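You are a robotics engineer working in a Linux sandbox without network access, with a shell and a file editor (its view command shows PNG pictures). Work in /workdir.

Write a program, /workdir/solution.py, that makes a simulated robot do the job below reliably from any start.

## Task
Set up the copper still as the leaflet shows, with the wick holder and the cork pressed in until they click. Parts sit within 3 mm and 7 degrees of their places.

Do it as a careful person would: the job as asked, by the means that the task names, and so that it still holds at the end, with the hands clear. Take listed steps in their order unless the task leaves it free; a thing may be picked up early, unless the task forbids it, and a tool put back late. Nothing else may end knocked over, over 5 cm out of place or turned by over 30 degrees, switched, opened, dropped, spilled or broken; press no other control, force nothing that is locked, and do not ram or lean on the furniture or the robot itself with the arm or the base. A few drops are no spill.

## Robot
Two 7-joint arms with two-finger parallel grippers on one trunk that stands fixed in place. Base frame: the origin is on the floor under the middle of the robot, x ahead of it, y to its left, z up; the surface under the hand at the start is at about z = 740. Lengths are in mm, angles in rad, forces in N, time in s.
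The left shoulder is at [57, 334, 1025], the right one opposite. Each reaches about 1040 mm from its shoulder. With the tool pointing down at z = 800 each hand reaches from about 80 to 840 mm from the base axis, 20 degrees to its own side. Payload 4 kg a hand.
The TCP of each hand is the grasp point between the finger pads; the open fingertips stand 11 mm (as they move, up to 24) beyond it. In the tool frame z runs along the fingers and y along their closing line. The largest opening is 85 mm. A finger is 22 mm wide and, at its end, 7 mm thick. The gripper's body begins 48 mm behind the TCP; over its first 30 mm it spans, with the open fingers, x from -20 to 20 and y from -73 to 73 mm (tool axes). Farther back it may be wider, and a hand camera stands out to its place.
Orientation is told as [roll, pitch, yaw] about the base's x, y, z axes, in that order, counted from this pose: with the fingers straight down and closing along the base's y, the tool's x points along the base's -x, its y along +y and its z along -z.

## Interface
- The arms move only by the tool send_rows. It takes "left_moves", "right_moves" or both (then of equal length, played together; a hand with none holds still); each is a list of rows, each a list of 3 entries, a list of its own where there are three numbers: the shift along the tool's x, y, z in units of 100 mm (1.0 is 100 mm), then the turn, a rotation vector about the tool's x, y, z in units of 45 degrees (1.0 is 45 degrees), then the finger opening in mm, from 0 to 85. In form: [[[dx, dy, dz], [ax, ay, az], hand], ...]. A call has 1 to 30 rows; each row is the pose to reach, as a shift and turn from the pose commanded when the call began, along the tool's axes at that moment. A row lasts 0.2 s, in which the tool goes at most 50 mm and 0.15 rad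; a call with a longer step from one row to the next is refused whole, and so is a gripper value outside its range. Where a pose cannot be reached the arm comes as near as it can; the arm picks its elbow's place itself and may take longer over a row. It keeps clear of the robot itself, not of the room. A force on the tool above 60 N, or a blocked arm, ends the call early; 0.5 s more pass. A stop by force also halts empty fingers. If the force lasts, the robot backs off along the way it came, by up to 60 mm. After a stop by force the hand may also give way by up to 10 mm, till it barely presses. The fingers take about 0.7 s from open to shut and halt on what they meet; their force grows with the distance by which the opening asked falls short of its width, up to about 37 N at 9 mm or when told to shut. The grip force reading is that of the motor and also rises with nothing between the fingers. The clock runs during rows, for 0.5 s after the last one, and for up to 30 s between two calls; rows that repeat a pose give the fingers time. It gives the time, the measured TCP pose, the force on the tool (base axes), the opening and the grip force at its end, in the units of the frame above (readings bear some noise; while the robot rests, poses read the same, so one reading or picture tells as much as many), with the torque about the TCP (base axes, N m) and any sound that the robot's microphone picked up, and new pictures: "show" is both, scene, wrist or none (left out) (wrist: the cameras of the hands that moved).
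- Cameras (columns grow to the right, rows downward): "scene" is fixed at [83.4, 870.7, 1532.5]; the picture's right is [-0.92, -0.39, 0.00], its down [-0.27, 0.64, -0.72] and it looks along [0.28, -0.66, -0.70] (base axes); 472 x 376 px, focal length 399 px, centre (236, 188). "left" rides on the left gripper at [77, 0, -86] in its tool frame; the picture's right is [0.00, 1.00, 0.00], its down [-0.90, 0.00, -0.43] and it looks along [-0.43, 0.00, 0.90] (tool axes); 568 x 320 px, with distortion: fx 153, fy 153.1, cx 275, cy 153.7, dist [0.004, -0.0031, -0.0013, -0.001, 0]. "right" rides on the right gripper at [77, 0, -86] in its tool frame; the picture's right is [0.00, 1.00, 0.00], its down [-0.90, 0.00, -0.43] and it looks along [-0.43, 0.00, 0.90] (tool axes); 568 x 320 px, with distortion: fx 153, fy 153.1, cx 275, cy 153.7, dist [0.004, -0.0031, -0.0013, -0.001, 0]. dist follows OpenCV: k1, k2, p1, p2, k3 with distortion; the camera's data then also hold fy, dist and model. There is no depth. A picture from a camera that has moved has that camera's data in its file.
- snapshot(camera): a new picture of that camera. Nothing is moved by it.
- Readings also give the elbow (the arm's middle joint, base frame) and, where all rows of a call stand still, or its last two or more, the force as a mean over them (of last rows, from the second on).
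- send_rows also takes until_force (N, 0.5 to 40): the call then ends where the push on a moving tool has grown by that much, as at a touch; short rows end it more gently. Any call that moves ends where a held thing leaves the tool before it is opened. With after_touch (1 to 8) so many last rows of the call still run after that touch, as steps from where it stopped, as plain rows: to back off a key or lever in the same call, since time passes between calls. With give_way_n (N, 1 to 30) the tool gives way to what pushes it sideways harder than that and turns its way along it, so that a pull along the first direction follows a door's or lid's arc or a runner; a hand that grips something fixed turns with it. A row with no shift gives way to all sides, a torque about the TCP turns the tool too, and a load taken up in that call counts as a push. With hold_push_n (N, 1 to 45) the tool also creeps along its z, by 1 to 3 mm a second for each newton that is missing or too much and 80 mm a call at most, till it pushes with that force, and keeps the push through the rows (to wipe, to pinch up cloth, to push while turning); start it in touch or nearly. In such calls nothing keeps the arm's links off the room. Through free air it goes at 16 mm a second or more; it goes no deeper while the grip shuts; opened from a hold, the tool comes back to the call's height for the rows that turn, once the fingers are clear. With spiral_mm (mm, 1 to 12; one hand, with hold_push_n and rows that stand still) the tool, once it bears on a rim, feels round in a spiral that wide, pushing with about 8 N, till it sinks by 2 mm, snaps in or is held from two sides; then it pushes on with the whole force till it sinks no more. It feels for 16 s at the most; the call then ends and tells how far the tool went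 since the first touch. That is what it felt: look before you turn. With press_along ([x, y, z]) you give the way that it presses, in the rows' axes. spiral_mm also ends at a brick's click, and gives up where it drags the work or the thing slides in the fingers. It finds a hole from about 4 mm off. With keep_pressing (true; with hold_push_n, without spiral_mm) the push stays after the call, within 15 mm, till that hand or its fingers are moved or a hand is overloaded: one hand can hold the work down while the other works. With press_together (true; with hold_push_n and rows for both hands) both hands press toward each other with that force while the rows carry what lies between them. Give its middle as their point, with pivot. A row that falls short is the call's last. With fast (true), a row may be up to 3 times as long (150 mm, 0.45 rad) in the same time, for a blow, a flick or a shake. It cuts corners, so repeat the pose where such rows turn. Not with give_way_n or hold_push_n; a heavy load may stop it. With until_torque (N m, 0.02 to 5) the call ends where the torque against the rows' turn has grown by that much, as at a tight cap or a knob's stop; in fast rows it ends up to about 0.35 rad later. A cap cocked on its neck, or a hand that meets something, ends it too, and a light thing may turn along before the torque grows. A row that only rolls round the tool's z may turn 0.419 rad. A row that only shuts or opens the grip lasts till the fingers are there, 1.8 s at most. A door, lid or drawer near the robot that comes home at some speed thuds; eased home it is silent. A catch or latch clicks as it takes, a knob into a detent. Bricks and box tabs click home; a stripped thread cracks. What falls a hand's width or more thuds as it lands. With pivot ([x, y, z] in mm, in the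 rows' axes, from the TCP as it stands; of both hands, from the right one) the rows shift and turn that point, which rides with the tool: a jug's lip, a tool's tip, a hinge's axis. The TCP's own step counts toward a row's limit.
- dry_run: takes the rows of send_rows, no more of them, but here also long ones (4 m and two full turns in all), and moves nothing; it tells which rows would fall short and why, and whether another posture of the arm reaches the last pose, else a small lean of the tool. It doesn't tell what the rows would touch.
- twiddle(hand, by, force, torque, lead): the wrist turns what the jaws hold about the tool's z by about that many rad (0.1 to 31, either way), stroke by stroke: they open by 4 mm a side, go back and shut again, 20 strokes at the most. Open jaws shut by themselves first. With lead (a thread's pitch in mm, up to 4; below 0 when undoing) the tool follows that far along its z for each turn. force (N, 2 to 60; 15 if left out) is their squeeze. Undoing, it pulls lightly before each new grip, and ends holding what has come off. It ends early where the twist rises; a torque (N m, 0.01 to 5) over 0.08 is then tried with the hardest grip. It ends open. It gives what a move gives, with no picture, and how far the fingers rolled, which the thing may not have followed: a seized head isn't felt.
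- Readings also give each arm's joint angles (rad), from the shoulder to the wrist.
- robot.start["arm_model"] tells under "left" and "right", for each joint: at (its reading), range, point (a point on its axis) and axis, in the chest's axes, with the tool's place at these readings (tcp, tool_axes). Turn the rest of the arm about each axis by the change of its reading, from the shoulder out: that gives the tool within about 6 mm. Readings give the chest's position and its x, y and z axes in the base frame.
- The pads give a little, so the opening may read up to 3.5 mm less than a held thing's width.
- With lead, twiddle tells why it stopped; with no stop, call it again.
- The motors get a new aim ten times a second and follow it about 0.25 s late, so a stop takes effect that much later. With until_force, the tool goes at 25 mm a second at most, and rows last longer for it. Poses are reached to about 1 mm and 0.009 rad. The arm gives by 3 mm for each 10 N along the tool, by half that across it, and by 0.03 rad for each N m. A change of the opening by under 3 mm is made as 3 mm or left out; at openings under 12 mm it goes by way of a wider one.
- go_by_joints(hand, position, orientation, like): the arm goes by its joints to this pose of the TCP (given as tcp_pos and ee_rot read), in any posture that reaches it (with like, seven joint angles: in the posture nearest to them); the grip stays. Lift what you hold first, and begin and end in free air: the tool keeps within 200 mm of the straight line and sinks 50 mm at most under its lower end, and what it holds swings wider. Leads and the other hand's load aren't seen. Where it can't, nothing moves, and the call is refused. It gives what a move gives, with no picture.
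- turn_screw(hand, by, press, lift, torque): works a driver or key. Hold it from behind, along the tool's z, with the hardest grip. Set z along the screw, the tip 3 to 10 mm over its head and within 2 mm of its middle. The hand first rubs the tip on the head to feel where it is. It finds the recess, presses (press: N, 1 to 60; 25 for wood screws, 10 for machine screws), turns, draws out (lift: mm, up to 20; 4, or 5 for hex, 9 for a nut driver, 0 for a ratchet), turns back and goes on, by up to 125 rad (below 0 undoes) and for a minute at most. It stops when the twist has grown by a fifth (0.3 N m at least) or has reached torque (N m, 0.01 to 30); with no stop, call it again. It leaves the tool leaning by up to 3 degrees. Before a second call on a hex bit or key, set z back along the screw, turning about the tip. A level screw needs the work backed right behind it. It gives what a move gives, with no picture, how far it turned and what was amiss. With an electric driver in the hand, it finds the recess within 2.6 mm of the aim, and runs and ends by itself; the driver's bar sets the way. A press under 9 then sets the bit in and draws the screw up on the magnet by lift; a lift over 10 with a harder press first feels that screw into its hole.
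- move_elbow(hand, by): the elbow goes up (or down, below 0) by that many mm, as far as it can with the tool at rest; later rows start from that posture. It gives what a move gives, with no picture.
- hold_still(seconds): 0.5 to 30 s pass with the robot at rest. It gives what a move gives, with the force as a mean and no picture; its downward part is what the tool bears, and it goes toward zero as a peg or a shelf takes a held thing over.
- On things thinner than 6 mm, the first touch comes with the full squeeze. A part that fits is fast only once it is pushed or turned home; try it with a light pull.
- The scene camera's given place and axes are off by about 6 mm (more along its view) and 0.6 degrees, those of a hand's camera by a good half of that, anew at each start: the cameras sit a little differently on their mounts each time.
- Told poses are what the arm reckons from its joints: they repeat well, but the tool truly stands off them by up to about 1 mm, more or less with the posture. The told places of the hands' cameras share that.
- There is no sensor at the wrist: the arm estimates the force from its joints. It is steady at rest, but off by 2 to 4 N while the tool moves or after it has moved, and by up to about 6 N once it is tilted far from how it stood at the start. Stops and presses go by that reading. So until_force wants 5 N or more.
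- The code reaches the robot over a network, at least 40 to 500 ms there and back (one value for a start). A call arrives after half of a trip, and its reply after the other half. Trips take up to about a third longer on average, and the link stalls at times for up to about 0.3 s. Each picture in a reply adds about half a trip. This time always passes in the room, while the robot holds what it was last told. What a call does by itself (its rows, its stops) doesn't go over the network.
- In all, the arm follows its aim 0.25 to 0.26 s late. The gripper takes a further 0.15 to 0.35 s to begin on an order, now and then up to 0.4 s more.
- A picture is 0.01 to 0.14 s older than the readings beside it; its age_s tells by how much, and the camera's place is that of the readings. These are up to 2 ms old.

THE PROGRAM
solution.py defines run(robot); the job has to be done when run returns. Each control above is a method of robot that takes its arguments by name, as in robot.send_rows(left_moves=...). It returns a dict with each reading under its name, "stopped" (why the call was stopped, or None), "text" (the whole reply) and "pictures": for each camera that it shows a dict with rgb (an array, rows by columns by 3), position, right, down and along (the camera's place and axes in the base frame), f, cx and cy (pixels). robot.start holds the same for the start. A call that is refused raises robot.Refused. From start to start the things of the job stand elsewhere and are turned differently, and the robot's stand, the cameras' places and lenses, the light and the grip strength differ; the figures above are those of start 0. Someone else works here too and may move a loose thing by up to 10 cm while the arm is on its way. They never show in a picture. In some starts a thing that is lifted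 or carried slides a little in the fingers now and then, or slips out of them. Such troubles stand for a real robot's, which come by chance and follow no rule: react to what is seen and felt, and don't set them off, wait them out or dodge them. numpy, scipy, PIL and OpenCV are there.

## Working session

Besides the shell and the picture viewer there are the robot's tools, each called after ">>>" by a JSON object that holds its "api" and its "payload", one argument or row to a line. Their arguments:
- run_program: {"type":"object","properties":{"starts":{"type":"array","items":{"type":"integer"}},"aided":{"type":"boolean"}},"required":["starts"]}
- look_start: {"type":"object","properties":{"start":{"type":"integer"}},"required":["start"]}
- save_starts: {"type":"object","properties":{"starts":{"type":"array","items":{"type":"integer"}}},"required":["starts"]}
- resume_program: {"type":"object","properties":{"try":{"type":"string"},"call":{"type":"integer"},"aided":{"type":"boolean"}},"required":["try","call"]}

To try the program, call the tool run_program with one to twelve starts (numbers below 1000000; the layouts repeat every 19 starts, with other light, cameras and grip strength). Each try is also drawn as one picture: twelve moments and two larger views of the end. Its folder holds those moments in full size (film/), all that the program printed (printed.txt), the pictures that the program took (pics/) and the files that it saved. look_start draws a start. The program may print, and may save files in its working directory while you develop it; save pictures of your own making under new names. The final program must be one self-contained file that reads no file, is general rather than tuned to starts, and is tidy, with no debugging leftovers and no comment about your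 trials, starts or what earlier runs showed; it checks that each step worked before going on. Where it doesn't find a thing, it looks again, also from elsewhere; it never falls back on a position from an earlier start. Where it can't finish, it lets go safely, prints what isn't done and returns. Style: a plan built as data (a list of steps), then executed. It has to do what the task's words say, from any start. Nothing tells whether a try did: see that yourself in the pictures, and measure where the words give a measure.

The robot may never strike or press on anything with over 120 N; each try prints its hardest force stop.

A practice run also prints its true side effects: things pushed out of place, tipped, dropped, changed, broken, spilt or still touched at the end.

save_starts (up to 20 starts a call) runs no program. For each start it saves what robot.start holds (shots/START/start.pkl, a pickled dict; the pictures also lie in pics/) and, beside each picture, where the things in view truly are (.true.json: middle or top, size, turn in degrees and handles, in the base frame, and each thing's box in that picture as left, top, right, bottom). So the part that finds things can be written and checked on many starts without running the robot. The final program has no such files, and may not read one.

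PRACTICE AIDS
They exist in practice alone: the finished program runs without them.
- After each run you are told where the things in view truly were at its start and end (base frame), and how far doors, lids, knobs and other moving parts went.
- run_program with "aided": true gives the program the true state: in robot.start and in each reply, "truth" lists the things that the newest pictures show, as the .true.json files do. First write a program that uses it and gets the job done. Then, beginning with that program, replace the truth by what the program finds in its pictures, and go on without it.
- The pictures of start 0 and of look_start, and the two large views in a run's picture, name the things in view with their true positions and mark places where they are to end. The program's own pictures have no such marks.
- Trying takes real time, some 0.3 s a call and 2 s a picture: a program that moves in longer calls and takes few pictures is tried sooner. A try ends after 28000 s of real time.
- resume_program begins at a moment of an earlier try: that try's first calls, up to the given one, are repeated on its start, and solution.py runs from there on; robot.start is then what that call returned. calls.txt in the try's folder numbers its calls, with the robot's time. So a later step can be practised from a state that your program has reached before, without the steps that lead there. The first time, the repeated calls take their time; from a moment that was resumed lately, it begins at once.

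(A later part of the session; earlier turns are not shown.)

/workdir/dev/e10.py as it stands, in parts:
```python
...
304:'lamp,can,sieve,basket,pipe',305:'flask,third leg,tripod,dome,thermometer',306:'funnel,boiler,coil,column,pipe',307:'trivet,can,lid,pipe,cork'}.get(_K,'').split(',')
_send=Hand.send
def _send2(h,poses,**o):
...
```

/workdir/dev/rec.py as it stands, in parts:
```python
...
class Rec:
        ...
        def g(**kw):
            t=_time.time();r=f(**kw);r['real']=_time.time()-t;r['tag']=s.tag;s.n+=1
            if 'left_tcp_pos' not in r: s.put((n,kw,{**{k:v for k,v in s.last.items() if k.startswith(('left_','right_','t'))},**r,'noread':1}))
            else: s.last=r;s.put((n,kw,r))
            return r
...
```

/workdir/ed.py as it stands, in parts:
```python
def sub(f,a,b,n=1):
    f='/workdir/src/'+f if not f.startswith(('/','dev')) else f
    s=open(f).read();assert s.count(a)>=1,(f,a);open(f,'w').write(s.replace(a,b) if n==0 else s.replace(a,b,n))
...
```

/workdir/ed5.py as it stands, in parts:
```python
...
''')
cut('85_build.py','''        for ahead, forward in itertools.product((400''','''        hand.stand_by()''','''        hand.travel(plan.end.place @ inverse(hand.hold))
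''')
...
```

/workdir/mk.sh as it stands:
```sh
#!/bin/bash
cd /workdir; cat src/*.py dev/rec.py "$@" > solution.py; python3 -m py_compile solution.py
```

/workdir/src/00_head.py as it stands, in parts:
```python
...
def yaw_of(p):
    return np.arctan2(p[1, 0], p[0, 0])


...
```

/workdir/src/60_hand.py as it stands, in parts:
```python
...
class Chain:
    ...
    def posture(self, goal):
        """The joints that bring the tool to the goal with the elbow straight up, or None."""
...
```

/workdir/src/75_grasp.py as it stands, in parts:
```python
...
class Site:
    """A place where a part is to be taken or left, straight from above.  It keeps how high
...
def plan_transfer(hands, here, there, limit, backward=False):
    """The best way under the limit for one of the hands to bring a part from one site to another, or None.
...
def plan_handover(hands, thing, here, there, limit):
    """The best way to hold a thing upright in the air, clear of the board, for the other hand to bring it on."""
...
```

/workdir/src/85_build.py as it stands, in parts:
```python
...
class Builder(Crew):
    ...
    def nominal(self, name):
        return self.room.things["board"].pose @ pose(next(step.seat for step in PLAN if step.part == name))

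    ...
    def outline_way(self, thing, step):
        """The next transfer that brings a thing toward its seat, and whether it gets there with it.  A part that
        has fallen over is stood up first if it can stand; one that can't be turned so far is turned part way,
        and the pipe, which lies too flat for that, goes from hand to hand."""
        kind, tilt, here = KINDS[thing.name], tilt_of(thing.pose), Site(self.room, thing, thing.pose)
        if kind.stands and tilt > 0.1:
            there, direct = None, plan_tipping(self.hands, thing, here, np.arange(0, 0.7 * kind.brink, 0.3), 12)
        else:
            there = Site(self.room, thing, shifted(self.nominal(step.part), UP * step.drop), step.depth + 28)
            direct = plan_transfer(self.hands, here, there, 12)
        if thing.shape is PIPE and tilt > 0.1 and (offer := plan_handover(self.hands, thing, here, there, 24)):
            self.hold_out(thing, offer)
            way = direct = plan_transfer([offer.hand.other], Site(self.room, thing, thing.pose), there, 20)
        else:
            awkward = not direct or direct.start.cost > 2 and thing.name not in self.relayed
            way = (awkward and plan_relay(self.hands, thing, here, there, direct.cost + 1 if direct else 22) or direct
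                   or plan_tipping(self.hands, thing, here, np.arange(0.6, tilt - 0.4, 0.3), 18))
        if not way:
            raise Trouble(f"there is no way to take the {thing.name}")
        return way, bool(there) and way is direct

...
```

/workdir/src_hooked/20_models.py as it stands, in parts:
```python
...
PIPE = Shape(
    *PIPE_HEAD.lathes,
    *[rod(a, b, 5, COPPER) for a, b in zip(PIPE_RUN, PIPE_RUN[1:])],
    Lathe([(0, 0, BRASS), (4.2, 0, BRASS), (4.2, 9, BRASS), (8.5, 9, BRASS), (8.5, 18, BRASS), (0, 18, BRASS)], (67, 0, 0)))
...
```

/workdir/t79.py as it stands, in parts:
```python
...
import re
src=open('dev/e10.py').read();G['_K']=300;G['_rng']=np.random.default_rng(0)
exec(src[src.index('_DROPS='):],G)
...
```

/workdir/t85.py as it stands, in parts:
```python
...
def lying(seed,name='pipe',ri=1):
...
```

```bash
cd /workdir && export OMP_NUM_THREADS=1 OPENBLAS_NUM_THREADS=1; cat > t86.py <<'EOF'
from t85 import *
for seed in range(int(sys.argv[1]),int(sys.argv[2])):
    f,c,st,th,k,d=lying(seed,'pipe',1+2*(seed%2));R=c.room;t=time.time()
    here=Site(R,th,th.pose);there=Site(R,th,c.nominal('pipe'),38);g=plan_transfer(c.hands,here,here,20)
    o=g and plan_handover(c.hands,th,here,there,24)
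    print(seed,k,round(d),th.middle.round(),'board',R.things['board'].middle[:2].round(),round(np.degrees(yaw_of(R.things['board'].pose))),g and (g.hand.name,round(g.cost,1)),o and (o.hand.name,round(o.cost,1),o.end.place[:2,3],round(np.degrees(yaw_of(o.end.place)))),[(h.name,(lambda p:p and round(p.cost,1))(plan_transfer([h],there,there,20))) for h in c.hands],round(time.time()-t),flush=True)
EOF
timeout 550 python3 t86.py 0 14 & timeout 550 python3 t86.py 14 28; wait
```

```text
14 2 17 [ 545. -394.  750.] board [534.  40.] -92 ('right', np.float64(1.7)) ('right', np.float64(8.5), array([ 360., -150.]), 180) [('left', np.float64(1.1)), ('right', np.float64(1.0))] 4
15 17 11 [ 507. -353.  750.] board [528. -35.] -91 None None [('left', np.float64(1.0)), ('right', np.float64(1.0))] 2
16 10 18 [ 681. -356.  750.] board [650. -81.] -90 ('right', np.float64(1.7)) ('right', np.float64(9.0), array([360., 150.]), 90) [('left', np.float64(1.6)), ('right', np.float64(1.3))] 3
17 14 43 [ 458. -424.  750.] board [590. -29.] 93 ('right', np.float64(1.7)) ('right', np.float64(8.7), array([360., 150.]), 0) [('left', np.float64(1.0)), ('right', np.float64(1.1))] 2
18 16 21 [ 604. -215.  750.] board [580.  89.] -93 ('right', np.float64(4.3)) ('right', np.float64(10.4), array([ 440., -150.]), 90) [('left', np.float64(1.1)), ('right', np.float64(1.3))] 7
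19 11 5 [514. -73. 750.] board [529. 114.] -4 ('left', np.float64(1.6)) ('left', np.float64(8.7), array([ 360., -150.]), 180) [('left', np.float64(0.9)), ('right', np.float64(1.0))] 4
20 16 11 [ 683. -100.  750.] board [580.  89.] -93 ('right', np.float64(4.9)) ('left', np.float64(10.6), array([ 360., -150.]), 0) [('left', np.float64(1.1)), ('right', np.float64(1.3))] 4
21 5 14 [ 721. -376.  750.] board [603. -42.] 64 ('right', np.float64(1.8)) ('right', np.float64(8.7), array([360., 150.]), 0) [('left', np.float64(2.0)), ('right', np.float64(1.0))] 3
0 16 4 [ 764. -194.  750.] board [580.  89.] -93 ('right', np.float64(13.1)) None [('left', np.float64(1.1)), ('right', np.float64(1.3))] 31
22 14 16 [ 648. -266.  750.] board [590. -29.] 93 ('right', np.float64(1.7)) ('right', np.float64(8.7), array([360., 150.]), 90) [('left', np.float64(1.0)), ('right', np.float64(1.1))] 2
1 8 33 [ 655. -179.  750.] board [639.  78.] -99 ('right', np.float64(1.8)) ('left', np.float64(10.3), array([ 360., -150.]), 180) [('left', np.float64(1.7)), ('right', np.float64(1.2))] 4
23 0 16 [ 464. -114.  750.] board [531. 116.] 97 ('right', np.float64(1.7)) ('left', np.float64(8.8), array([ 360., -150.]), 180) [('left', np.float64(1.0)), ('right', np.float64(1.1))] 4
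24 7 5 [ 644. -310.  750.] board [518.   5.] -96 None None [('left', np.float64(1.1)), ('right', np.float64(1.0))] 1
2 15 15 [ 831. -413.  750.] board [596. -43.] -85 ('right', np.float64(2.6)) ('right', np.float64(8.8), array([360., 150.]), 180) [('left', np.float64(1.0)), ('right', np.float64(1.1))] 3
3 15 14 [ 741. -476.  750.] board [596. -43.] -85 None None [('left', np.float64(1.0)), ('right', np.float64(1.1))] 0
4 13 11 [ 686. -127.  750.] board [658. 104.] -100 ('right', np.float64(2.4)) ('right', np.float64(8.9), array([360.,   0.]), 90) [('left', np.float64(2.0)), ('right', np.float64(1.6))] 10
5 12 7 [ 503. -305.  750.] board [520.  25.] -81 ('right', np.float64(7.4)) ('left', np.float64(13.5), array([ 360., -150.]), 180) [('left', np.float64(1.0)), ('right', np.float64(1.0))] 5
6 8 46 [ 605. -191.  750.] board [639.  78.] -99 ('left', np.float64(1.8)) ('left', np.float64(8.8), array([ 360., -150.]), 0) [('left', np.float64(1.7)), ('right', np.float64(1.2))] 3
7 17 28 [ 452. -315.  750.] board [528. -35.] -91 ('right', np.float64(1.8)) ('right', np.float64(8.5), array([360., 150.]), -90) [('left', np.float64(1.0)), ('right', np.float64(1.0))] 3
8 13 58 [ 657. -218.  750.] board [658. 104.] -100 ('right', np.float64(1.7)) ('right', np.float64(12.0), array([ 360., -150.]), 90) [('left', np.float64(2.0)), ('right', np.float64(1.6))] 5
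9 8 14 [ 820. -200.  750.] board [639.  78.] -99 None None [('left', np.float64(1.7)), ('right', np.float64(1.2))] 1
25 9 19 [ 740. -147.  750.] board [581.  16.] -86 ('right', np.float64(12.9)) None [('left', np.float64(1.0)), ('right', np.float64(1.1))] 29
10 14 36 [ 487. -436.  750.] board [590. -29.] 93 ('right', np.float64(1.8)) ('right', np.float64(8.5), array([360., 150.]), 90) [('left', np.float64(1.0)), ('right', np.float64(1.1))] 2
11 2 14 [ 561. -252.  750.] board [534.  40.] -92 ('left', np.float64(1.8)) ('right', np.float64(8.7), array([ 360., -150.]), 0) [('left', np.float64(1.1)), ('right', np.float64(1.0))] 1
12 11 8 [ 484. -140.  750.] board [529. 114.] -4 ('right', np.float64(1.6)) ('left', np.float64(8.5), array([ 360., -150.]), 90) [('left', np.float64(0.9)), ('right', np.float64(1.0))] 3
13 17 14 [ 643. -283.  750.] board [528. -35.] -91 ('right', np.float64(1.8)) ('right', np.float64(8.9), array([360., 150.]), 0) [('left', np.float64(1.0)), ('right', np.float64(1.0))] 2
26 16 9 [ 732. -112.  750.] board [580.  89.] -93 ('right', np.float64(9.3)) None [('left', np.float64(1.1)), ('right', np.float64(1.3))] 28
27 0 16 [ 457. -145.  750.] board [531. 116.] 97 ('right', np.float64(1.6)) ('left', np.float64(8.8), array([ 360., -150.]), 180) [('left', np.float64(1.0)), ('right', np.float64(1.1))] 3
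```

```bash
cd /workdir && export OMP_NUM_THREADS=1 OPENBLAS_NUM_THREADS=1; python3 - <<'EOF'
from ed import *
sub('85_build.py','if thing.shape is PIPE and tilt > 0.1 and (offer','if thing.shape is PIPE and 0.1 < tilt < 2.4 and (offer')
EOF
./mk.sh dev/e7.py; cat all24.sh; bash all24.sh 2>&1 | cut -c1-200 | tail -70
```

```text
export OMP_NUM_THREADS=1 OPENBLAS_NUM_THREADS=1; (timeout 1500 python3 t24.py 0 1 2 3 4 5 6 7 8 > o1.txt 2>&1 &  timeout 1500 python3 t24.py 9 10 11 12 13 14 15 16 17 18 > o2.txt 2>&1; wait); cat o1.txt o2.txt
   coil [2.9 33/57 w18]
0 553 calls 896 sim s 53 cpu elbow 3
   coil relay90[1.7 18/10 w42]
   coil [3.0 33/57 w18]
1 552 calls 887 sim s 61 cpu elbow 2
   coil [3.4 36/57 w18]
2 553 calls 883 sim s 46 cpu elbow 1
   wick holder relay0[7.8 47/43 w18]
   coil [4.8 18/72 w18]
3 522 calls 825 sim s 48 cpu elbow 3
   coil relay90[4.0 18/10 w18]
   coil [3.0 47/43 w18]
4 586 calls 963 sim s 62 cpu elbow 2
   wick holder relay0[8.3 33/57 w18]
   coil [5.1 16/86 w18]
5 507 calls 811 sim s 46 cpu elbow 6
   coil relay90[1.2 25/25 w42]
   coil [3.0 47/43 w18]
6 560 calls 858 sim s 56 cpu elbow 1
   coil [3.0 47/43 w18]
7 520 calls 825 sim s 52 cpu elbow 7
   coil [3.0 33/57 w18]
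8 567 calls 928 sim s 52 cpu elbow 1
   coil [4.0 18/72 w18]
9 479 calls 745 sim s 41 cpu elbow 2
   coil relay90[1.1 10/10 w42]
   coil [3.3 18/72 w18]
10 577 calls 912 sim s 52 cpu elbow 6
   coil [3.6 36/57 w18]
   cork relay0[4.7 47/43 w19]
11 541 calls 867 sim s 52 cpu elbow 3
   coil [3.1 33/57 w18]
12 529 calls 814 sim s 48 cpu elbow 8
   coil [3.0 33/57 w18]
13 543 calls 937 sim s 53 cpu elbow 8
   coil [2.9 33/57 w18]
14 508 calls 785 sim s 43 cpu elbow 3
   coil relay90[1.9 21/11 w42]
   coil [3.3 18/72 w18]
   thermometer [6.4 19/86 w29]
15 539 calls 884 sim s 55 cpu elbow 5
   coil relay90[3.3 11/10 w18]
   coil [3.1 33/57 w18]
16 553 calls 865 sim s 51 cpu elbow 1
   coil [5.7 24/72 w18]
17 504 calls 784 sim s 64 cpu elbow 3
   coil [5.3 19/86 w18]
18 551 calls 855 sim s 54 cpu elbow 6
```

```bash
cd /workdir && python3 - <<'EOF'
s=open('dev/e10.py').read()
i=s.index('_DROPS=');j=s.index('_send=Hand')
s=s[:i]+"_DROPS={308:'pipe,thermometer',309:'funnel,pipe',310:'trivet,pipe',311:'coil,pipe',312:'boiler,pipe',313:'column,pipe',314:'pipe,cork',315:'second leg,pipe'}.get(_K,'').split(',')\n"+s[j:]
open('dev/e10.py','w').write(s)
EOF
cat dev/rec.py; ./mk.sh dev/e10.py; cp -r src src_019
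```

```text
import pickle as _pk, time as _time
np.set_printoptions(precision=1, suppress=True, linewidth=200, floatmode='fixed')
_REC=[None]
class Rec:
    """records all calls"""
    def __init__(s,robot):
        s._r=robot;s.start=robot.start;s.Refused=robot.Refused;s.tag='';s.f=open('log.pkl','wb');s.last=robot.start;s.n=0;s.put(('start',{},robot.start));_REC[0]=s;s.crew=None;s.txt=open('notes.txt','w')
    def put(s,x): _pk.dump(x,s.f);s.f.flush()
    def __getattr__(s,n):
        f=getattr(s._r,n)
        def g(**kw):
            t=_time.time();r=f(**kw);r['real']=_time.time()-t;r['tag']=s.tag;s.n+=1
            if 'left_tcp_pos' not in r: s.put((n,kw,{**{k:v for k,v in s.last.items() if k.startswith(('left_','right_','t'))},**r,'noread':1}))
            else: s.last=r;s.put((n,kw,r))
            return r
        return g
def state_of(c):
    return dict(fix={h.name:h.mount.fix for h in c.hands},table=c.room.table,things={k:t.pose for k,t in c.room.things.items()},opening={h.name:h.opening for h in c.hands},home={h.name:h.is_parked for h in c.hands},loads={h.name:(h.load.name,h.hold,c.plan.hold.pivot) for h in c.hands if h.load})
def note(*a,**k):
    s=_REC[0]
    if not s: return
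    line=' '.join(str(x) for x in (s.n,)+a);print(line,file=s.txt,flush=True)
    if a[0] in('TROUBLE','seek','END','slip'): print(line)
    s.put(('note',dict(k,line=line,what=a[0],state=state_of(s.crew) if s.crew and s.crew.room else None),{}))
def said(r): return [l for l in r["text"].split("\n") if not l.startswith(("left_", "right_", "chest", "t:","left j","right j"))]
import os as _os
_K=int((_os.getcwd().split('start')+['0'])[1]);_rng=np.random.default_rng(_K)
def OFFSET(): return np.zeros(3)
```

>>> {"api": "run_program", "payload": {
  "starts": [308,309,310,311,312,313,314,315],
  "aided": true
}}

```text
start 308: the program ran to its end; ended at 2404 s after 943 calls; force stops 0; side effects: cs gauge on the floor; picture: runs/019_start308/film.png
truly, at the start (base frame, mm): still board middle [530.0, 55.0, 756.0], turned -175.0 degrees; spirit lamp middle [386.0, 428.0, 753.0], turned 116.0 degrees; iron leg middle [355.0, 223.0, 786.0], turned -90.0 degrees; iron leg middle [355.0, 176.0, 786.0], turned -90.0 degrees; iron leg middle [356.0, 129.0, 786.0], turned -90.0 degrees; trivet ring middle [646.0, 512.0, 746.0], turned -46.0 degrees; copper boiler middle [625.0, 296.0, 774.0], turned -107.0 degrees; sieve plate middle [441.0, 349.0, 748.0], turned -173.0 degrees; copper column middle [451.0, 535.0, 768.0], turned -31.0 degrees; lavender basket middle [261.0, 413.0, 763.0], turned 139.0 degrees; onion dome middle [449.0, 257.0, 770.0], turned -89.0 degrees; blue flask middle [737.0, -193.0, 765.0], turned 130.0 degrees; small funnel middle [298.0, -257.0, 756.0], turned 98.0 degrees; cooler tripod middle [372.0, -411.0, 786.0], turned 54.0 degrees; cooler can middle [477.0, -326.0, 787.0], turned -92.0 degrees; cooling coil middle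 [525.0, -118.0, 761.0], turned 12.0 degrees
truly, at the end (base frame, mm): still board middle [539.0, 56.0, 756.0], turned -173.0 degrees; spirit lamp middle [601.0, 64.0, 771.0], turned 63.0 degrees; iron leg middle [607.0, 12.0, 792.0], turned -36.0 degrees; iron leg middle [552.0, 84.0, 792.0], turned -61.0 degrees; trivet ring middle [608.0, 69.0, 818.0], turned -53.0 degrees; copper boiler middle [602.0, 64.0, 850.0], turned -137.0 degrees; copper column middle [602.0, 65.0, 903.0], turned -91.0 degrees; onion dome middle [603.0, 65.0, 951.0], turned -108.0 degrees; blue flask middle [468.0, 47.0, 783.0], turned -77.0 degrees; small funnel middle [468.0, 47.0, 812.0], turned 141.0 degrees; cooler tripod middle [461.0, 50.0, 804.0], turned 67.0 degrees; cooler can middle [468.0, 47.0, 889.0], turned -53.0 degrees; cooling coil middle [468.0, 48.0, 895.0], turned 116.0 degrees; cooler lid middle [468.0, 47.0, 939.0], turned -66.0 degrees; swan neck pipe middle [490.0, 15.0, 765.0], turned 58.0 degrees; bored cork middle [304.0, 62.0, 750.0], turned 123.0 degrees
77 END survey cpu 38 
452 TROUBLE the coil slipped out of the fingers
464 seek coil 0.49 [530.0 -85.4 760.5] 90.0
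642 TROUBLE injected drop pipe from 258
644 TROUBLE the pipe slipped out of the fingers
652 seek pipe 0.52 [474.2 -71.9 750.1] 90.0
701 seek thermometer 0.22 [ 251.6 -423.5  754.7] 90.0
753 seek thermometer 0.27 [279.9 637.6 749.7] 60.0
763 TROUBLE not found thermometer
783 slip 0.21 [-0.0 14.0  0.0] 0.0
833 TROUBLE the pipe does not sit in its place
845 seek pipe 0.43 [389.8 153.7 750.1] 90.0
851 seek pipe 0.42 [488.7  14.9 767.8] 90.0
865 TROUBLE there is no way to take the pipe
874 TROUBLE there is no way to take the pipe
882 TROUBLE there is no way to take the pipe
889 TROUBLE there is no way to take the pipe
897 TROUBLE there is no way to take the pipe
905 TROUBLE there is no way to take the pipe
912 TROUBLE there is no way to take the pipe
921 TROUBLE there is no way to take the pipe
931 TROUBLE there is no way to take the pipe
939 TROUBLE there is no way to take the pipe
Given up, as there is no way to take the pipe. Not fitted: pipe, cork, thermometer
943 END fitted 17 cpu 842 t 2403.7

start 309: the program ran to its end; ended at 1463 s after 703 calls; force stops 1, the hardest at 60 N; side effects: none; picture: runs/019_start309/film.png
truly, at the start (base frame, mm): still board middle [604.0, -42.0, 756.0], turned 64.0 degrees; spirit lamp middle [404.0, 198.0, 753.0], turned -29.0 degrees; iron leg middle [381.0, 129.0, 786.0], turned -87.0 degrees; iron leg middle [383.0, 82.0, 786.0], turned -87.0 degrees; iron leg middle [386.0, 35.0, 786.0], turned -87.0 degrees; trivet ring middle [681.0, 331.0, 746.0], turned 4.0 degrees; copper boiler middle [646.0, 179.0, 774.0], turned -87.0 degrees; sieve plate middle [363.0, 411.0, 748.0], turned -163.0 degrees; copper column middle [622.0, 440.0, 768.0], turned -3.0 degrees; lavender basket middle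 [539.0, 198.0, 763.0], turned -12.0 degrees; onion dome middle [467.0, 306.0, 770.0], turned 141.0 degrees; blue flask middle [369.0, -235.0, 765.0], turned -147.0 degrees; small funnel middle [497.0, -288.0, 756.0], turned 142.0 degrees; cooler tripod middle [367.0, -322.0, 786.0], turned -2.0 degrees; cooler can middle [472.0, -368.0, 787.0], turned 156.0 degrees; cooling coil middle [724.0, -464.0, 761.0], turned 111.0 degrees
truly, at the end (base frame, mm): still board middle [604.0, -42.0, 756.0], turned 64.0 degrees; spirit lamp middle [576.0, -98.0, 771.0], turned -68.0 degrees; iron leg middle [381.0, 129.0, 786.0], turned -87.0 degrees; iron leg middle [383.0, 82.0, 786.0], turned -87.0 degrees; iron leg middle [386.0, 35.0, 786.0], turned -87.0 degrees; trivet ring middle [681.0, 331.0, 746.0], turned 4.0 degrees; copper boiler middle [646.0, 179.0, 774.0], turned -87.0 degrees; sieve plate middle [363.0, 411.0, 748.0], turned -163.0 degrees; copper column middle [622.0, 440.0, 768.0], turned -3.0 degrees; lavender basket middle [539.0, 198.0, 763.0], turned -12.0 degrees; onion dome middle [467.0, 306.0, 770.0], turned 141.0 degrees; blue flask middle [636.0, 23.0, 783.0], turned -117.0 degrees; small funnel middle [628.0, 22.0, 810.0], turned -125.0 degrees; cooler tripod middle [367.0, -322.0, 786.0], turned -2.0 degrees; cooler can middle [472.0, -368.0, 787.0], turned 156.0 degrees; cooling coil middle [724.0, -464.0, 761.0], turned 111.0 degrees
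76 END survey cpu 61 {'thermometer'}
117 seek thermometer 0.3 [764.2 201.6 754.7] 90.0
127 seek thermometer 0.3 [783.0 197.5 756.0] 180.0
135 seek thermometer 0.22 [ 289.6 -535.3  756.0] 180.0
191 seek thermometer 0.72 [ 372.4 -418.6  754.7] 90.0
210 TROUBLE the lamp slipped out of the fingers
223 seek lamp 0.75 [403.5 196.6 753.5] 0.0
300 TROUBLE the left arm finds no free way
379 TROUBLE injected drop funnel from 92
381 TROUBLE the funnel slipped out of the fingers
389 seek funnel 0.52 [ 526.9 -166.7  756.5] 0.0
429 TROUBLE the funnel does not sit in its place
440 seek funnel 0.38 [785.1 158.9 756.5] 180.0
447 seek funnel 0.36 [759.5 165.9 751.5] 62.0
456 seek funnel 0.34 [792.4 197.5 751.5] 62.0
505 seek funnel 0.33 [789.5 201.9 751.5] 62.0
555 seek funnel 0.26 [901.2 219.5 756.5] 0.0
565 seek funnel 0.25 [ 297.3 -559.0  751.5] 62.0
578 seek funnel 0.23 [ 296.1 -529.0  751.5] 62.0
584 TROUBLE not found funnel
626 seek funnel 0.31 [799.4 182.2 751.5] 62.0
679 seek funnel 0.37 [803.3 174.9 751.5] 62.0
690 seek funnel 0.23 [860.3 191.6 751.5] 62.0
699 TROUBLE not found funnel
Given up, as the funnel is not to be found. Not fitted: funnel, first leg, second leg, third leg, trivet, tripod, boiler, can, sieve, coil, column, lid, basket, dome, pipe, cork, thermometer
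703 END fitted 3 cpu 259 t 1463.0

start 310: the program ran to its end; ended at 1297 s after 717 calls; force stops 0; side effects: cs coil on the floor; picture: runs/019_start310/film.png
truly, at the start (base frame, mm): still board middle [524.0, 35.0, 756.0], turned -92.0 degrees; spirit lamp middle [479.0, 480.0, 753.0], turned -22.0 degrees; iron leg middle [417.0, 159.0, 786.0], turned -91.0 degrees; iron leg middle [416.0, 112.0, 786.0], turned -91.0 degrees; iron leg middle [416.0, 65.0, 786.0], turned -91.0 degrees; trivet ring middle [665.0, 468.0, 746.0], turned 175.0 degrees; copper boiler middle [627.0, 261.0, 774.0], turned -88.0 degrees; sieve plate middle [336.0, 151.0, 748.0], turned -115.0 degrees; copper column middle [346.0, 18.0, 768.0], turned -81.0 degrees; lavender basket middle [753.0, 283.0, 763.0], turned 70.0 degrees; onion dome middle [507.0, 284.0, 770.0], turned -47.0 degrees; blue flask middle [500.0, -440.0, 765.0], turned -164.0 degrees; small funnel middle [337.0, -69.0, 756.0], turned -172.0 degrees; cooler tripod middle [383.0, -313.0, 786.0], turned -106.0 degrees; cooler can middle [670.0, 4.0, 787.0], turned 97.0 degrees; cooling coil middle [336.0, -431.0, 761.0], turned -71.0 degrees
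truly, at the end (base frame, mm): still board middle [524.0, 35.0, 756.0], turned -92.0 degrees; spirit lamp middle [526.0, 97.0, 771.0], turned -72.0 degrees; iron leg middle [578.0, 95.0, 792.0], turned -101.0 degrees; iron leg middle [502.0, 143.0, 792.0], turned -90.0 degrees; trivet ring middle [522.0, 90.0, 818.0], turned 148.0 degrees; copper boiler middle [527.0, 97.0, 850.0], turned -108.0 degrees; sieve plate middle [528.0, 97.0, 879.0], turned -95.0 degrees; copper column middle [346.0, 18.0, 768.0], turned -81.0 degrees; lavender basket middle [753.0, 283.0, 763.0], turned 70.0 degrees; onion dome middle [429.0, 235.0, 770.0], turned -47.0 degrees; blue flask middle [523.0, -37.0, 783.0], turned -125.0 degrees; small funnel middle [523.0, -38.0, 812.0], turned -151.0 degrees; cooler tripod middle [530.0, -37.0, 804.0], turned -92.0 degrees; cooler can middle [523.0, -38.0, 889.0], turned 87.0 degrees; cooler lid middle [420.0, -457.0, 750.0], turned -24.0 degrees; swan neck pipe middle [609.0, -228.0, 790.0], turned -107.0 degrees
77 END survey cpu 43 
174 TROUBLE the wick holder slipped out of the fingers
175 TROUBLE the left arm was stopped: stopped in row 1 (left hand): the held thing left the tool; the commanded pose is now the measured one
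185 seek wick holder 0.64 [434.0 452.1 749.0] 90.0
360 TROUBLE injected drop trivet from 82
362 TROUBLE the trivet slipped out of the fingers
371 seek trivet 0.46 [657.1 474.3 745.9] 0.0
378 seek dome 0.35 [446.8 251.2 775.2] 68.0
520 TROUBLE the coil slipped out of the fingers
530 seek coil 0.22 [ 581.3 -220.2  760.5] 90.0
625 TROUBLE not found coil
713 TROUBLE not found coil
Given up, as the coil is not to be found. Not fitted: coil, column, lid, basket, dome, pipe, cork, thermometer
717 END fitted 12 cpu 210 t 1296.6

start 311: the program ran to its end; ended at 1802 s after 892 calls; force stops 0; side effects: cs pipe is still touched; picture: runs/019_start311/film.png
truly, at the start (base frame, mm): still board middle [518.0, 4.0, 756.0], turned -96.0 degrees; spirit lamp middle [345.0, 227.0, 753.0], turned 120.0 degrees; iron leg middle [394.0, 154.0, 786.0], turned -96.0 degrees; iron leg middle [389.0, 108.0, 786.0], turned -96.0 degrees; iron leg middle [384.0, 61.0, 786.0], turned -96.0 degrees; trivet ring middle [488.0, 474.0, 746.0], turned -85.0 degrees; copper boiler middle [612.0, 247.0, 774.0], turned -84.0 degrees; sieve plate middle [323.0, 342.0, 748.0], turned -136.0 degrees; copper column middle [435.0, 336.0, 768.0], turned -87.0 degrees; lavender basket middle [365.0, 450.0, 763.0], turned -130.0 degrees; onion dome middle [451.0, 251.0, 770.0], turned -84.0 degrees; blue flask middle [452.0, -350.0, 765.0], turned -165.0 degrees; small funnel middle [293.0, -160.0, 756.0], turned -64.0 degrees; cooler tripod middle [489.0, -205.0, 786.0], turned 131.0 degrees; cooler can middle [725.0, -262.0, 787.0], turned 153.0 degrees; cooling coil middle [284.0, -362.0, 761.0], turned 149.0 degrees
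truly, at the end (base frame, mm): still board middle [518.0, 5.0, 756.0], turned -96.0 degrees; iron leg middle [494.0, 24.0, 792.0], turned -106.0 degrees; trivet ring middle [533.0, 65.0, 818.0], turned -97.0 degrees; copper boiler middle [526.0, 66.0, 850.0], turned -104.0 degrees; copper column middle [525.0, 66.0, 903.0], turned -107.0 degrees; lavender basket middle [526.0, 66.0, 916.0], turned 128.0 degrees; onion dome middle [526.0, 65.0, 951.0], turned -104.0 degrees; blue flask middle [511.0, -66.0, 783.0], turned -166.0 degrees; cooler tripod middle [507.0, -72.0, 804.0], turned 144.0 degrees; cooler can middle [511.0, -66.0, 889.0], turned 173.0 degrees; cooling coil middle [510.0, -65.0, 895.0], turned 73.0 degrees; cooler lid middle [511.0, -66.0, 939.0], turned 164.0 degrees; swan neck pipe middle [360.0, -151.0, 1200.0], turned 1.0 degrees; thermometer middle [401.0, -295.0, 756.0], turned -106.0 degrees; bored cork middle [399.0, -283.0, 749.0], turned -96.0 degrees; small parts rest middle [379.0, 14.0, 753.0], turned -96.0 degrees
82 END survey cpu 37 
427 TROUBLE the sieve slipped out of the fingers
440 seek sieve 0.7 [442.0 186.9 750.4] 146.0
531 TROUBLE injected drop coil from 108
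533 TROUBLE the coil slipped out of the fingers
544 seek coil 0.44 [ 493.7 -184.8  760.5] 90.0
640 TROUBLE not found cork
665 slip 0.02 [ 4.0  0.0 -0.0] 0.0
668 slip 0.09 [ 7.0 -0.0 -0.0] 0.0
675 TROUBLE the coil does not go in
677 TROUBLE put back 
709 slip 0.04 [5.0 0.0 0.0] 0.0
834 TROUBLE injected drop pipe from 102
836 TROUBLE the pipe slipped out of the fingers
844 seek pipe 0.38 [ 573.1 -244.8  790.0] 0.0
867 TROUBLE go_by_joints was refused: it found no way there; nothing moved
868 TROUBLE go_by_joints was refused: it found no way there; nothing moved
869 TROUBLE go_by_joints was refused: it found no way there; nothing moved
870 TROUBLE go_by_joints was refused: it found no way there; nothing moved
871 TROUBLE go_by_joints was refused: it found no way there; nothing moved
872 TROUBLE go_by_joints was refused: it found no way there; nothing moved
873 TROUBLE go_by_joints was refused: it found no way there; nothing moved
874 TROUBLE go_by_joints was refused: it found no way there; nothing moved
875 TROUBLE go_by_joints was refused: it found no way there; nothing moved
876 TROUBLE go_by_joints was refused: it found no way there; nothing moved
877 TROUBLE go_by_joints was refused: it found no way there; nothing moved
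Given up, as go_by_joints was refused: it found no way there; nothing moved. Not fitted: pipe, cork, thermometer
879 END fitted 17 cpu 305 t 1801.7

start 312: the program ran to its end; ended at 2089 s after 935 calls; force stops 0; side effects: none; picture: runs/019_start312/film.png
truly, at the start (base frame, mm): still board middle [638.0, 78.0, 756.0], turned -99.0 degrees; spirit lamp middle [789.0, 115.0, 753.0], turned 154.0 degrees; iron leg middle [513.0, 212.0, 786.0], turned -92.0 degrees; iron leg middle [511.0, 166.0, 786.0], turned -92.0 degrees; iron leg middle [510.0, 119.0, 786.0], turned -92.0 degrees; trivet ring middle [838.0, 501.0, 746.0], turned 83.0 degrees; copper boiler middle [730.0, 337.0, 774.0], turned 169.0 degrees; sieve plate middle [512.0, 416.0, 748.0], turned -61.0 degrees; copper column middle [606.0, 417.0, 768.0], turned -54.0 degrees; lavender basket middle [549.0, 582.0, 763.0], turned -116.0 degrees; onion dome middle [589.0, 282.0, 770.0], turned -103.0 degrees; blue flask middle [547.0, -156.0, 765.0], turned 52.0 degrees; small funnel middle [427.0, -55.0, 756.0], turned 23.0 degrees; cooler tripod middle [634.0, -129.0, 786.0], turned -70.0 degrees; cooler can middle [650.0, -252.0, 787.0], turned -78.0 degrees; cooling coil middle [539.0, -282.0, 761.0], turned -142.0 degrees
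truly, at the end (base frame, mm): still board middle [638.0, 78.0, 756.0], turned -99.0 degrees; spirit lamp middle [648.0, 139.0, 771.0], turned -177.0 degrees; iron leg middle [629.0, 188.0, 792.0], turned -52.0 degrees; iron leg middle [615.0, 99.0, 792.0], turned -82.0 degrees; trivet ring middle [645.0, 147.0, 818.0], turned 21.0 degrees; copper boiler middle [648.0, 140.0, 850.0], turned 148.0 degrees; copper column middle [648.0, 140.0, 903.0], turned -84.0 degrees; onion dome middle [648.0, 140.0, 951.0], turned -113.0 degrees; blue flask middle [627.0, 7.0, 783.0], turned 47.0 degrees; cooler tripod middle [634.0, 7.0, 804.0], turned -99.0 degrees; cooler can middle [626.0, 8.0, 889.0], turned -78.0 degrees; cooling coil middle [626.0, 8.0, 895.0], turned 48.0 degrees; cooler lid middle [626.0, 8.0, 939.0], turned 44.0 degrees; swan neck pipe middle [726.0, -149.0, 764.0], turned -129.0 degrees; thermometer middle [468.0, 223.0, 755.0], turned 90.0 degrees
77 END survey cpu 57 
109 TROUBLE the flask got out of place
117 seek flask 0.7 [ 463.6 -125.0  765.0] 0.0
282 slip 0.03 [-0.0  0.0 -4.0] 0.0
376 TROUBLE the tripod slipped out of the fingers
389 seek tripod 0.49 [633.4   6.8 804.0] 0.0
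416 TROUBLE injected drop boiler from 30
418 TROUBLE the boiler slipped out of the fingers
427 seek boiler 0.66 [708.9 335.5 774.5] 0.0
607 TROUBLE the basket slipped out of the fingers
617 seek basket 0.69 [581.0 415.3 763.0] 0.0
688 TROUBLE injected drop pipe from 263
690 TROUBLE the pipe slipped out of the fingers
698 seek pipe 0.29 [ 722.1 -146.0  780.6] 90.0
705 seek pipe 0.28 [ 750.3 -167.0  780.6] 90.0
754 seek pipe 0.25 [ 750.4 -167.7  780.6] 90.0
806 seek pipe 0.33 [ 721.6 -147.4  780.6] 90.0
814 TROUBLE not found pipe
858 seek pipe 0.29 [ 720.5 -148.5  780.6] 90.0
867 seek pipe 0.29 [ 745.9 -169.0  780.6] 90.0
917 seek pipe 0.27 [ 722.1 -147.4  780.6] 90.0
925 seek pipe 0.23 [ 750.4 -168.2  780.6] 90.0
932 TROUBLE not found pipe
Given up, as the pipe is not to be found. Not fitted: pipe, cork, thermometer
935 END fitted 17 cpu 370 t 2088.4

start 313: the program ran to its end; ended at 1777 s after 877 calls; force stops 0; side effects: none; picture: runs/019_start313/film.png
truly, at the start (base frame, mm): still board middle [580.0, 16.0, 756.0], turned -86.0 degrees; spirit lamp middle [331.0, 101.0, 753.0], turned -126.0 degrees; iron leg middle [399.0, 161.0, 786.0], turned -90.0 degrees; iron leg middle [399.0, 114.0, 786.0], turned -90.0 degrees; iron leg middle [399.0, 67.0, 786.0], turned -90.0 degrees; trivet ring middle [683.0, 453.0, 746.0], turned -56.0 degrees; copper boiler middle [618.0, 254.0, 774.0], turned 96.0 degrees; sieve plate middle [333.0, 179.0, 748.0], turned -17.0 degrees; copper column middle [368.0, 373.0, 768.0], turned 84.0 degrees; lavender basket middle [535.0, 425.0, 763.0], turned -168.0 degrees; onion dome middle [394.0, 278.0, 770.0], turned -2.0 degrees; blue flask middle [502.0, -328.0, 765.0], turned -111.0 degrees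; small funnel middle [322.0, -5.0, 756.0], turned 47.0 degrees; cooler tripod middle [352.0, -309.0, 786.0], turned 25.0 degrees; cooler can middle [365.0, -494.0, 787.0], turned -92.0 degrees; cooling coil middle [484.0, -217.0, 761.0], turned 75.0 degrees
truly, at the end (base frame, mm): still board middle [581.0, 16.0, 756.0], turned -86.0 degrees; iron leg middle [553.0, 32.0, 792.0], turned -80.0 degrees; trivet ring middle [585.0, 79.0, 818.0], turned -87.0 degrees; copper boiler middle [577.0, 78.0, 850.0], turned 76.0 degrees; copper column middle [578.0, 78.0, 903.0], turned -41.0 degrees; onion dome middle [578.0, 78.0, 951.0], turned -21.0 degrees; cooler tripod middle [581.0, -50.0, 804.0], turned 34.0 degrees; cooler can middle [585.0, -57.0, 889.0], turned 179.0 degrees; cooling coil middle [586.0, -56.0, 895.0], turned 60.0 degrees; cooler lid middle [586.0, -56.0, 939.0], turned -78.0 degrees; thermometer middle [457.0, 137.0, 756.0], turned 158.0 degrees
77 END survey cpu 38 
441 TROUBLE the column got out of place
452 seek column 0.61 [382.2 435.8 768.0] 0.0
475 TROUBLE injected drop column from 183
477 TROUBLE the column slipped out of the fingers
485 seek column 0.59 [455.9 442.0 769.0] 90.0
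632 TROUBLE injected drop pipe from 258
634 TROUBLE the pipe slipped out of the fingers
642 seek pipe 0.38 [ 601.6 -151.1  750.1] 90.0
648 seek pipe 0.26 [ 572.8 -140.2  767.8] 90.0
655 seek pipe 0.24 [732.6  -1.5 769.0] 0.0
707 seek pipe 0.45 [584.8   1.4 978.0] 0.0
717 seek pipe 0.3 [ 601.1 -153.4  750.1] 90.0
769 seek pipe 0.37 [ 607.3 -151.1  750.1] 90.0
777 TROUBLE not found pipe
820 seek pipe 0.34 [ 602.5 -152.3  750.1] 90.0
873 TROUBLE not found pipe
Given up, as the pipe is not to be found. Not fitted: pipe, cork, thermometer
877 END fitted 17 cpu 324 t 1777.3

start 314: the program ran to its end; ended at 1901 s after 724 calls; force stops 0; side effects: none; picture: runs/019_start314/film.png
truly, at the start (base frame, mm): still board middle [650.0, -80.0, 756.0], turned -90.0 degrees; spirit lamp middle [492.0, 143.0, 753.0], turned -107.0 degrees; iron leg middle [499.0, 61.0, 786.0], turned -90.0 degrees; iron leg middle [499.0, 14.0, 786.0], turned -90.0 degrees; iron leg middle [500.0, -33.0, 786.0], turned -90.0 degrees; trivet ring middle [672.0, 241.0, 746.0], turned -168.0 degrees; copper boiler middle [833.0, 234.0, 774.0], turned -143.0 degrees; sieve plate middle [601.0, 128.0, 748.0], turned -108.0 degrees; copper column middle [489.0, 410.0, 768.0], turned 9.0 degrees; lavender basket middle [540.0, 270.0, 763.0], turned 91.0 degrees; onion dome middle [446.0, 271.0, 770.0], turned -101.0 degrees; blue flask middle [547.0, -308.0, 765.0], turned 5.0 degrees; small funnel middle [456.0, 53.0, 756.0], turned 72.0 degrees; cooler tripod middle [437.0, -381.0, 786.0], turned 149.0 degrees; cooler can middle [647.0, -359.0, 787.0], turned -94.0 degrees; cooling coil middle [624.0, -569.0, 761.0], turned -15.0 degrees
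truly, at the end (base frame, mm): still board middle [650.0, -80.0, 756.0], turned -90.0 degrees; spirit lamp middle [650.0, -18.0, 771.0], turned -128.0 degrees; iron leg middle [624.0, 27.0, 792.0], turned -110.0 degrees; iron leg middle [624.0, -63.0, 792.0], turned -90.0 degrees; trivet ring middle [659.0, -18.0, 818.0], turned -90.0 degrees; copper boiler middle [650.0, -18.0, 850.0], turned -163.0 degrees; sieve plate middle [650.0, -18.0, 879.0], turned -72.0 degrees; copper column middle [650.0, -19.0, 903.0], turned -121.0 degrees; lavender basket middle [650.0, -19.0, 916.0], turned 71.0 degrees; onion dome middle [650.0, -19.0, 951.0], turned -132.0 degrees; blue flask middle [650.0, -151.0, 783.0], turned 15.0 degrees; cooler tripod middle [645.0, -158.0, 804.0], turned 150.0 degrees; cooler can middle [649.0, -151.0, 889.0], turned -74.0 degrees; cooling coil middle [649.0, -150.0, 895.0], turned 16.0 degrees; cooler lid middle [648.0, -150.0, 939.0], turned -85.0 degrees; swan neck pipe middle [768.0, -367.0, 791.0], turned -76.0 degrees
75 END survey cpu 41 
105 TROUBLE the flask got out of place
113 seek flask 0.73 [ 592.8 -263.5  765.0] 0.0
439 slip 0.27 [-0.0 -0.0 -7.0] 0.0
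498 slip 0.07 [7.0 0.0 0.0] 0.0
622 TROUBLE injected drop pipe from 237
624 TROUBLE the pipe slipped out of the fingers
632 seek pipe 0.3 [ 786.3 -358.0  769.0] 0.0
646 TROUBLE there is no way to take the pipe
653 TROUBLE there is no way to take the pipe
660 TROUBLE there is no way to take the pipe
668 TROUBLE there is no way to take the pipe
676 TROUBLE there is no way to take the pipe
684 TROUBLE there is no way to take the pipe
691 TROUBLE there is no way to take the pipe
698 TROUBLE there is no way to take the pipe
705 TROUBLE there is no way to take the pipe
713 TROUBLE there is no way to take the pipe
721 TROUBLE there is no way to take the pipe
Given up, as there is no way to take the pipe. Not fitted: pipe, cork, thermometer
724 END fitted 17 cpu 747 t 1901.2

start 315: the program ran to its end; ended at 1559 s after 833 calls; force stops 0; side effects: none; picture: runs/019_start315/film.png
truly, at the start (base frame, mm): still board middle [529.0, 113.0, 756.0], turned -4.0 degrees; spirit lamp middle [329.0, 407.0, 753.0], turned 104.0 degrees; iron leg middle [345.0, 265.0, 786.0], turned -88.0 degrees; iron leg middle [347.0, 218.0, 786.0], turned -88.0 degrees; iron leg middle [349.0, 171.0, 786.0], turned -88.0 degrees; trivet ring middle [625.0, 538.0, 746.0], turned 13.0 degrees; copper boiler middle [656.0, 356.0, 774.0], turned -11.0 degrees; sieve plate middle [545.0, 388.0, 748.0], turned -99.0 degrees; copper column middle [461.0, 268.0, 768.0], turned -68.0 degrees; lavender basket middle [321.0, 498.0, 763.0], turned -159.0 degrees; onion dome middle [439.0, 575.0, 770.0], turned -12.0 degrees; blue flask middle [467.0, -32.0, 765.0], turned 87.0 degrees; small funnel middle [276.0, -126.0, 756.0], turned 122.0 degrees; cooler tripod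 middle [423.0, -237.0, 786.0], turned -141.0 degrees; cooler can middle [423.0, -118.0, 787.0], turned 59.0 degrees; cooling coil middle [683.0, -249.0, 761.0], turned 163.0 degrees
truly, at the end (base frame, mm): still board middle [529.0, 113.0, 756.0], turned -4.0 degrees; spirit lamp middle [467.0, 118.0, 771.0], turned 43.0 degrees; iron leg middle [470.0, 169.0, 792.0], turned -97.0 degrees; iron leg middle [420.0, 94.0, 792.0], turned -114.0 degrees; trivet ring middle [468.0, 125.0, 818.0], turned -4.0 degrees; copper boiler middle [468.0, 116.0, 850.0], turned -41.0 degrees; sieve plate middle [468.0, 117.0, 879.0], turned 171.0 degrees; copper column middle [393.0, 224.0, 769.0], turned -143.0 degrees; onion dome middle [387.0, 331.0, 766.0], turned 99.0 degrees; blue flask middle [576.0, 134.0, 776.0], turned -95.0 degrees; small funnel middle [532.0, 115.0, 769.0], turned 153.0 degrees; cooler tripod middle [543.0, 188.0, 785.0], turned -148.0 degrees; cooler can middle [512.0, 283.0, 769.0], turned 11.0 degrees; cooling coil middle [505.0, 300.0, 768.0], turned 15.0 degrees; cooler lid middle [494.0, 344.0, 769.0], turned -166.0 degrees; swan neck pipe middle [505.0, 188.0, 761.0], turned -28.0 degrees
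77 END survey cpu 37 
283 TROUBLE injected drop second leg from 91
285 TROUBLE the second leg slipped out of the fingers
296 seek second leg 0.41 [422.4  93.0 792.0] 0.0
605 TROUBLE injected drop pipe from 297
607 TROUBLE the pipe slipped out of the fingers
617 seek pipe 0.41 [589.1  77.5 767.8] 90.0
642 TROUBLE the pipe slipped out of the fingers
739 TROUBLE not found pipe
829 TROUBLE not found pipe
Given up, as the pipe is not to be found. Not fitted: pipe, cork, thermometer
833 END fitted 17 cpu 253 t 1558.7
```

```bash
cd /workdir; export OMP_NUM_THREADS=1 OPENBLAS_NUM_THREADS=1; cat t54.py; cat nv.py; cat ns.py; cat st.py; cat cl.py
```

```text
from vt import *
for run in sys.argv[1:]:
 for d in sorted(glob.glob(f'runs/{run}_*')):
  log=readlog(d[5:]);n=0;step='';last=None;pick=None
  for name,k,r in log:
    if name=='note':
        if k['what']=='STEP': step=k['line'].split(' ',2)[2]
        if k['what']=='gripped' or k['line'].split()[1:3]==['hold','gripped']: pick=last
        continue
    n+=name!='start'
    if 'left the tool' in (r.get('stopped') or '') or 'thud' in str(r.get('heard')):
        h='left' if 'left_moves' in k or k.get('hand')=='left' else 'right'
        print(d[5:],n,step,name,(r['stopped'] or '')[8:70],r.get('heard'),'from pick',np.round(np.subtract(r[h+'_tcp_pos'],pick[h+'_tcp_pos'])) if pick else '','z',round(r[h+'_tcp_pos'][2]),'dt',round(r['t']-pick['t'],1) if pick else '')
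    if name!='snapshot': last=r
# python3 nv.py RUN regex [size] [from] [to] [raw]: sheet of the pictures that notes refer to
from vt import *
import re
def shape_of(n): return {'board':BOARD,'leaflet':LEAFLET,'leg rack':LEG_RACK,'pipe rack':PIPE_RACK}.get(n) or KINDS[n].shape
def notes(run):
    log=readlog(run);pics=[];out=[];n=0
    for name,k,r in log:
        if name=='note':
            out.append((n,k,pics[-3:]))
        else:
            n+=name!='start'
            for a,p in r.get('pictures',{}).items():
                if a!='scene': pics.append((a,p,r))
    return out,log
def mkshot(x,k):
    a,p,r=x;s=Shot(p,toolpose(r,a),r[a+'_finger_gap'],Mount(k['state']['fix'][a]));s.arm=a;return s
if __name__=='__main__':
    ims=[];a=sys.argv;size=float(a[3]) if len(a)>3 else 0;lo,hi=(int(a[4]),int(a[5])) if len(a)>5 else (0,9999)
    for run in a[1].split(','):
      N,log=notes(run)
      for n,k,pics in N:
        if lo<=n<=hi and re.search(a[2],k['line']) and 'show' in k:
            for x in pics[-k.get('shots',1):]:
                s=mkshot(x,k);items=[(shape_of(m),p) for m,p in k['show']];sh,p=items[0]
                sz=size or np.clip(3.2*sh.reach*153/np.linalg.norm(s.eye-carry(p,sh.middle)),50,330)
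                im=overlay(s,[] if len(a)>6 else items,carry(p,sh.middle),sz,300)
                cv2.putText(im,run[-2:]+' '+k['line'][:26],(2,12),0,.45,(255,255,255));ims.append(im)
    print(len(ims));sheet(ims[:24],min(6,len(ims)))
# python3 ns.py RUN : compact notes, one line per step
import sys,re,glob
for run in sys.argv[1:]:
  for d in sorted(glob.glob(f'/workdir/runs/{run}')+glob.glob(f'/workdir/runs/{run}_*')):
    print('==',d[14:],end='')
    for l in open(d+'/notes.txt'):
        l=re.sub(r'\[ +','[',re.sub(' +',' ',l.strip()));w=l.split(' ',2)
        if len(w)<2: print(l);continue
        n,k,rest=(w+[''])[:3];snap=' SNAP'*('heard: snap' in rest)+' THUD'*('thud' in rest)+' CLICK'*('click' in rest)
        v=re.findall(r'\[[^\[\]]*\]',rest)
        if k=='STEP': print(f'\n{n} {rest[:6]}:',end='')
        elif k=='plan': print(' '+('RELAY ' if 'relay' in rest else '')+re.search('left|right',rest)[0][0]+v[1].replace('.0',''),end='')
        elif k=='insert': print(f" ins{v[0]}{re.search(r'left (\S+)',rest)[1]}",end='')
        elif k in('push','push20','spiral','wiggle'): print(f" {k}{v[0]}{snap}{' HELD'*('two sides' in rest)}",end='')
        elif k=='press': print(' press',*rest.split()[:2],snap,end='')
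        elif k=='inspect': print(f" q{rest[:4]} off{v[1]} t{rest.split()[-1]}",end='')
        elif k=='slid': print(' SLID',end='')
        elif k in('TROUBLE','seek','END','slip') and 'found' not in rest: print(f' <{n} {k} {rest[:60]}>',end='')
    print()
# a Builder on the fake robot in the state of a note of a run
from t24 import *
from nv import shape_of
def crew_at(run,n0):
    log=readlog(run);n=0
    for name,k,r in log:
        if name=='note':
            if k['state']: st=k['state']
            if n>=n0: break
        else: n+=name!='start'
    f,c=prep(int(run.split('start')[1])%19);s=f.start=log[0][2];f.r.update(s);f.r['stopped']=None
    for h in c.hands:
        h.chain=f.ch[h.name]=Chain(s['arm_model'][h.name],np.array(s['chest position']));h.settle_elbow(h.home)
    c.know_table(st['table']);R=c.room;R.floor=TABLE+15
    for nm,p in st['things'].items(): R.add(Thing(nm,shape_of(nm),p,8*(nm=='leaflet')))
    for s in PLAN:
        if s.part in R.things and np.linalg.norm((R.things[s.part].pose-c.nominal(s.part))[:3,3])<6: c.fitted.append(s.part);c.unracked.add(s.part)
    return f,c
step_of=lambda n:next(s for s in PLAN if s.part==n)
# python3 cl.py RUN from to : list calls
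from vt import *
log=readlog(sys.argv[1]);n=0;lo,hi=int(sys.argv[2]),int(sys.argv[3])
np.set_printoptions(precision=1,floatmode='fixed')
for name,k,r in log:
    if name=='note':
        if lo<=n<=hi and (len(sys.argv)>4 or k['what']!='hold'): print('   #',k['line'][:130])
        continue
    n+=name!='start'
    if lo<=n<=hi and name!='snapshot':
        h='left' if 'left_moves' in k or k.get('hand')=='left' else 'right';rows=k.get(h+'_moves',[])
        print(n,name[:6],h[0],len(rows),{a:b for a,b in k.items() if a in('until_force','hold_push_n','spiral_mm')},(np.array(rows[-1][0])*100 if rows else ''),'->',np.array(r[h+'_tcp_pos']),'F',np.array(r[h+'_force']),'g',r[h+'_finger_gap'],'t',r['t'],(r['stopped'] or '')[:45],[l for l in r['text'].split('\n') if l.startswith('heard') or 'reach' in l])
```

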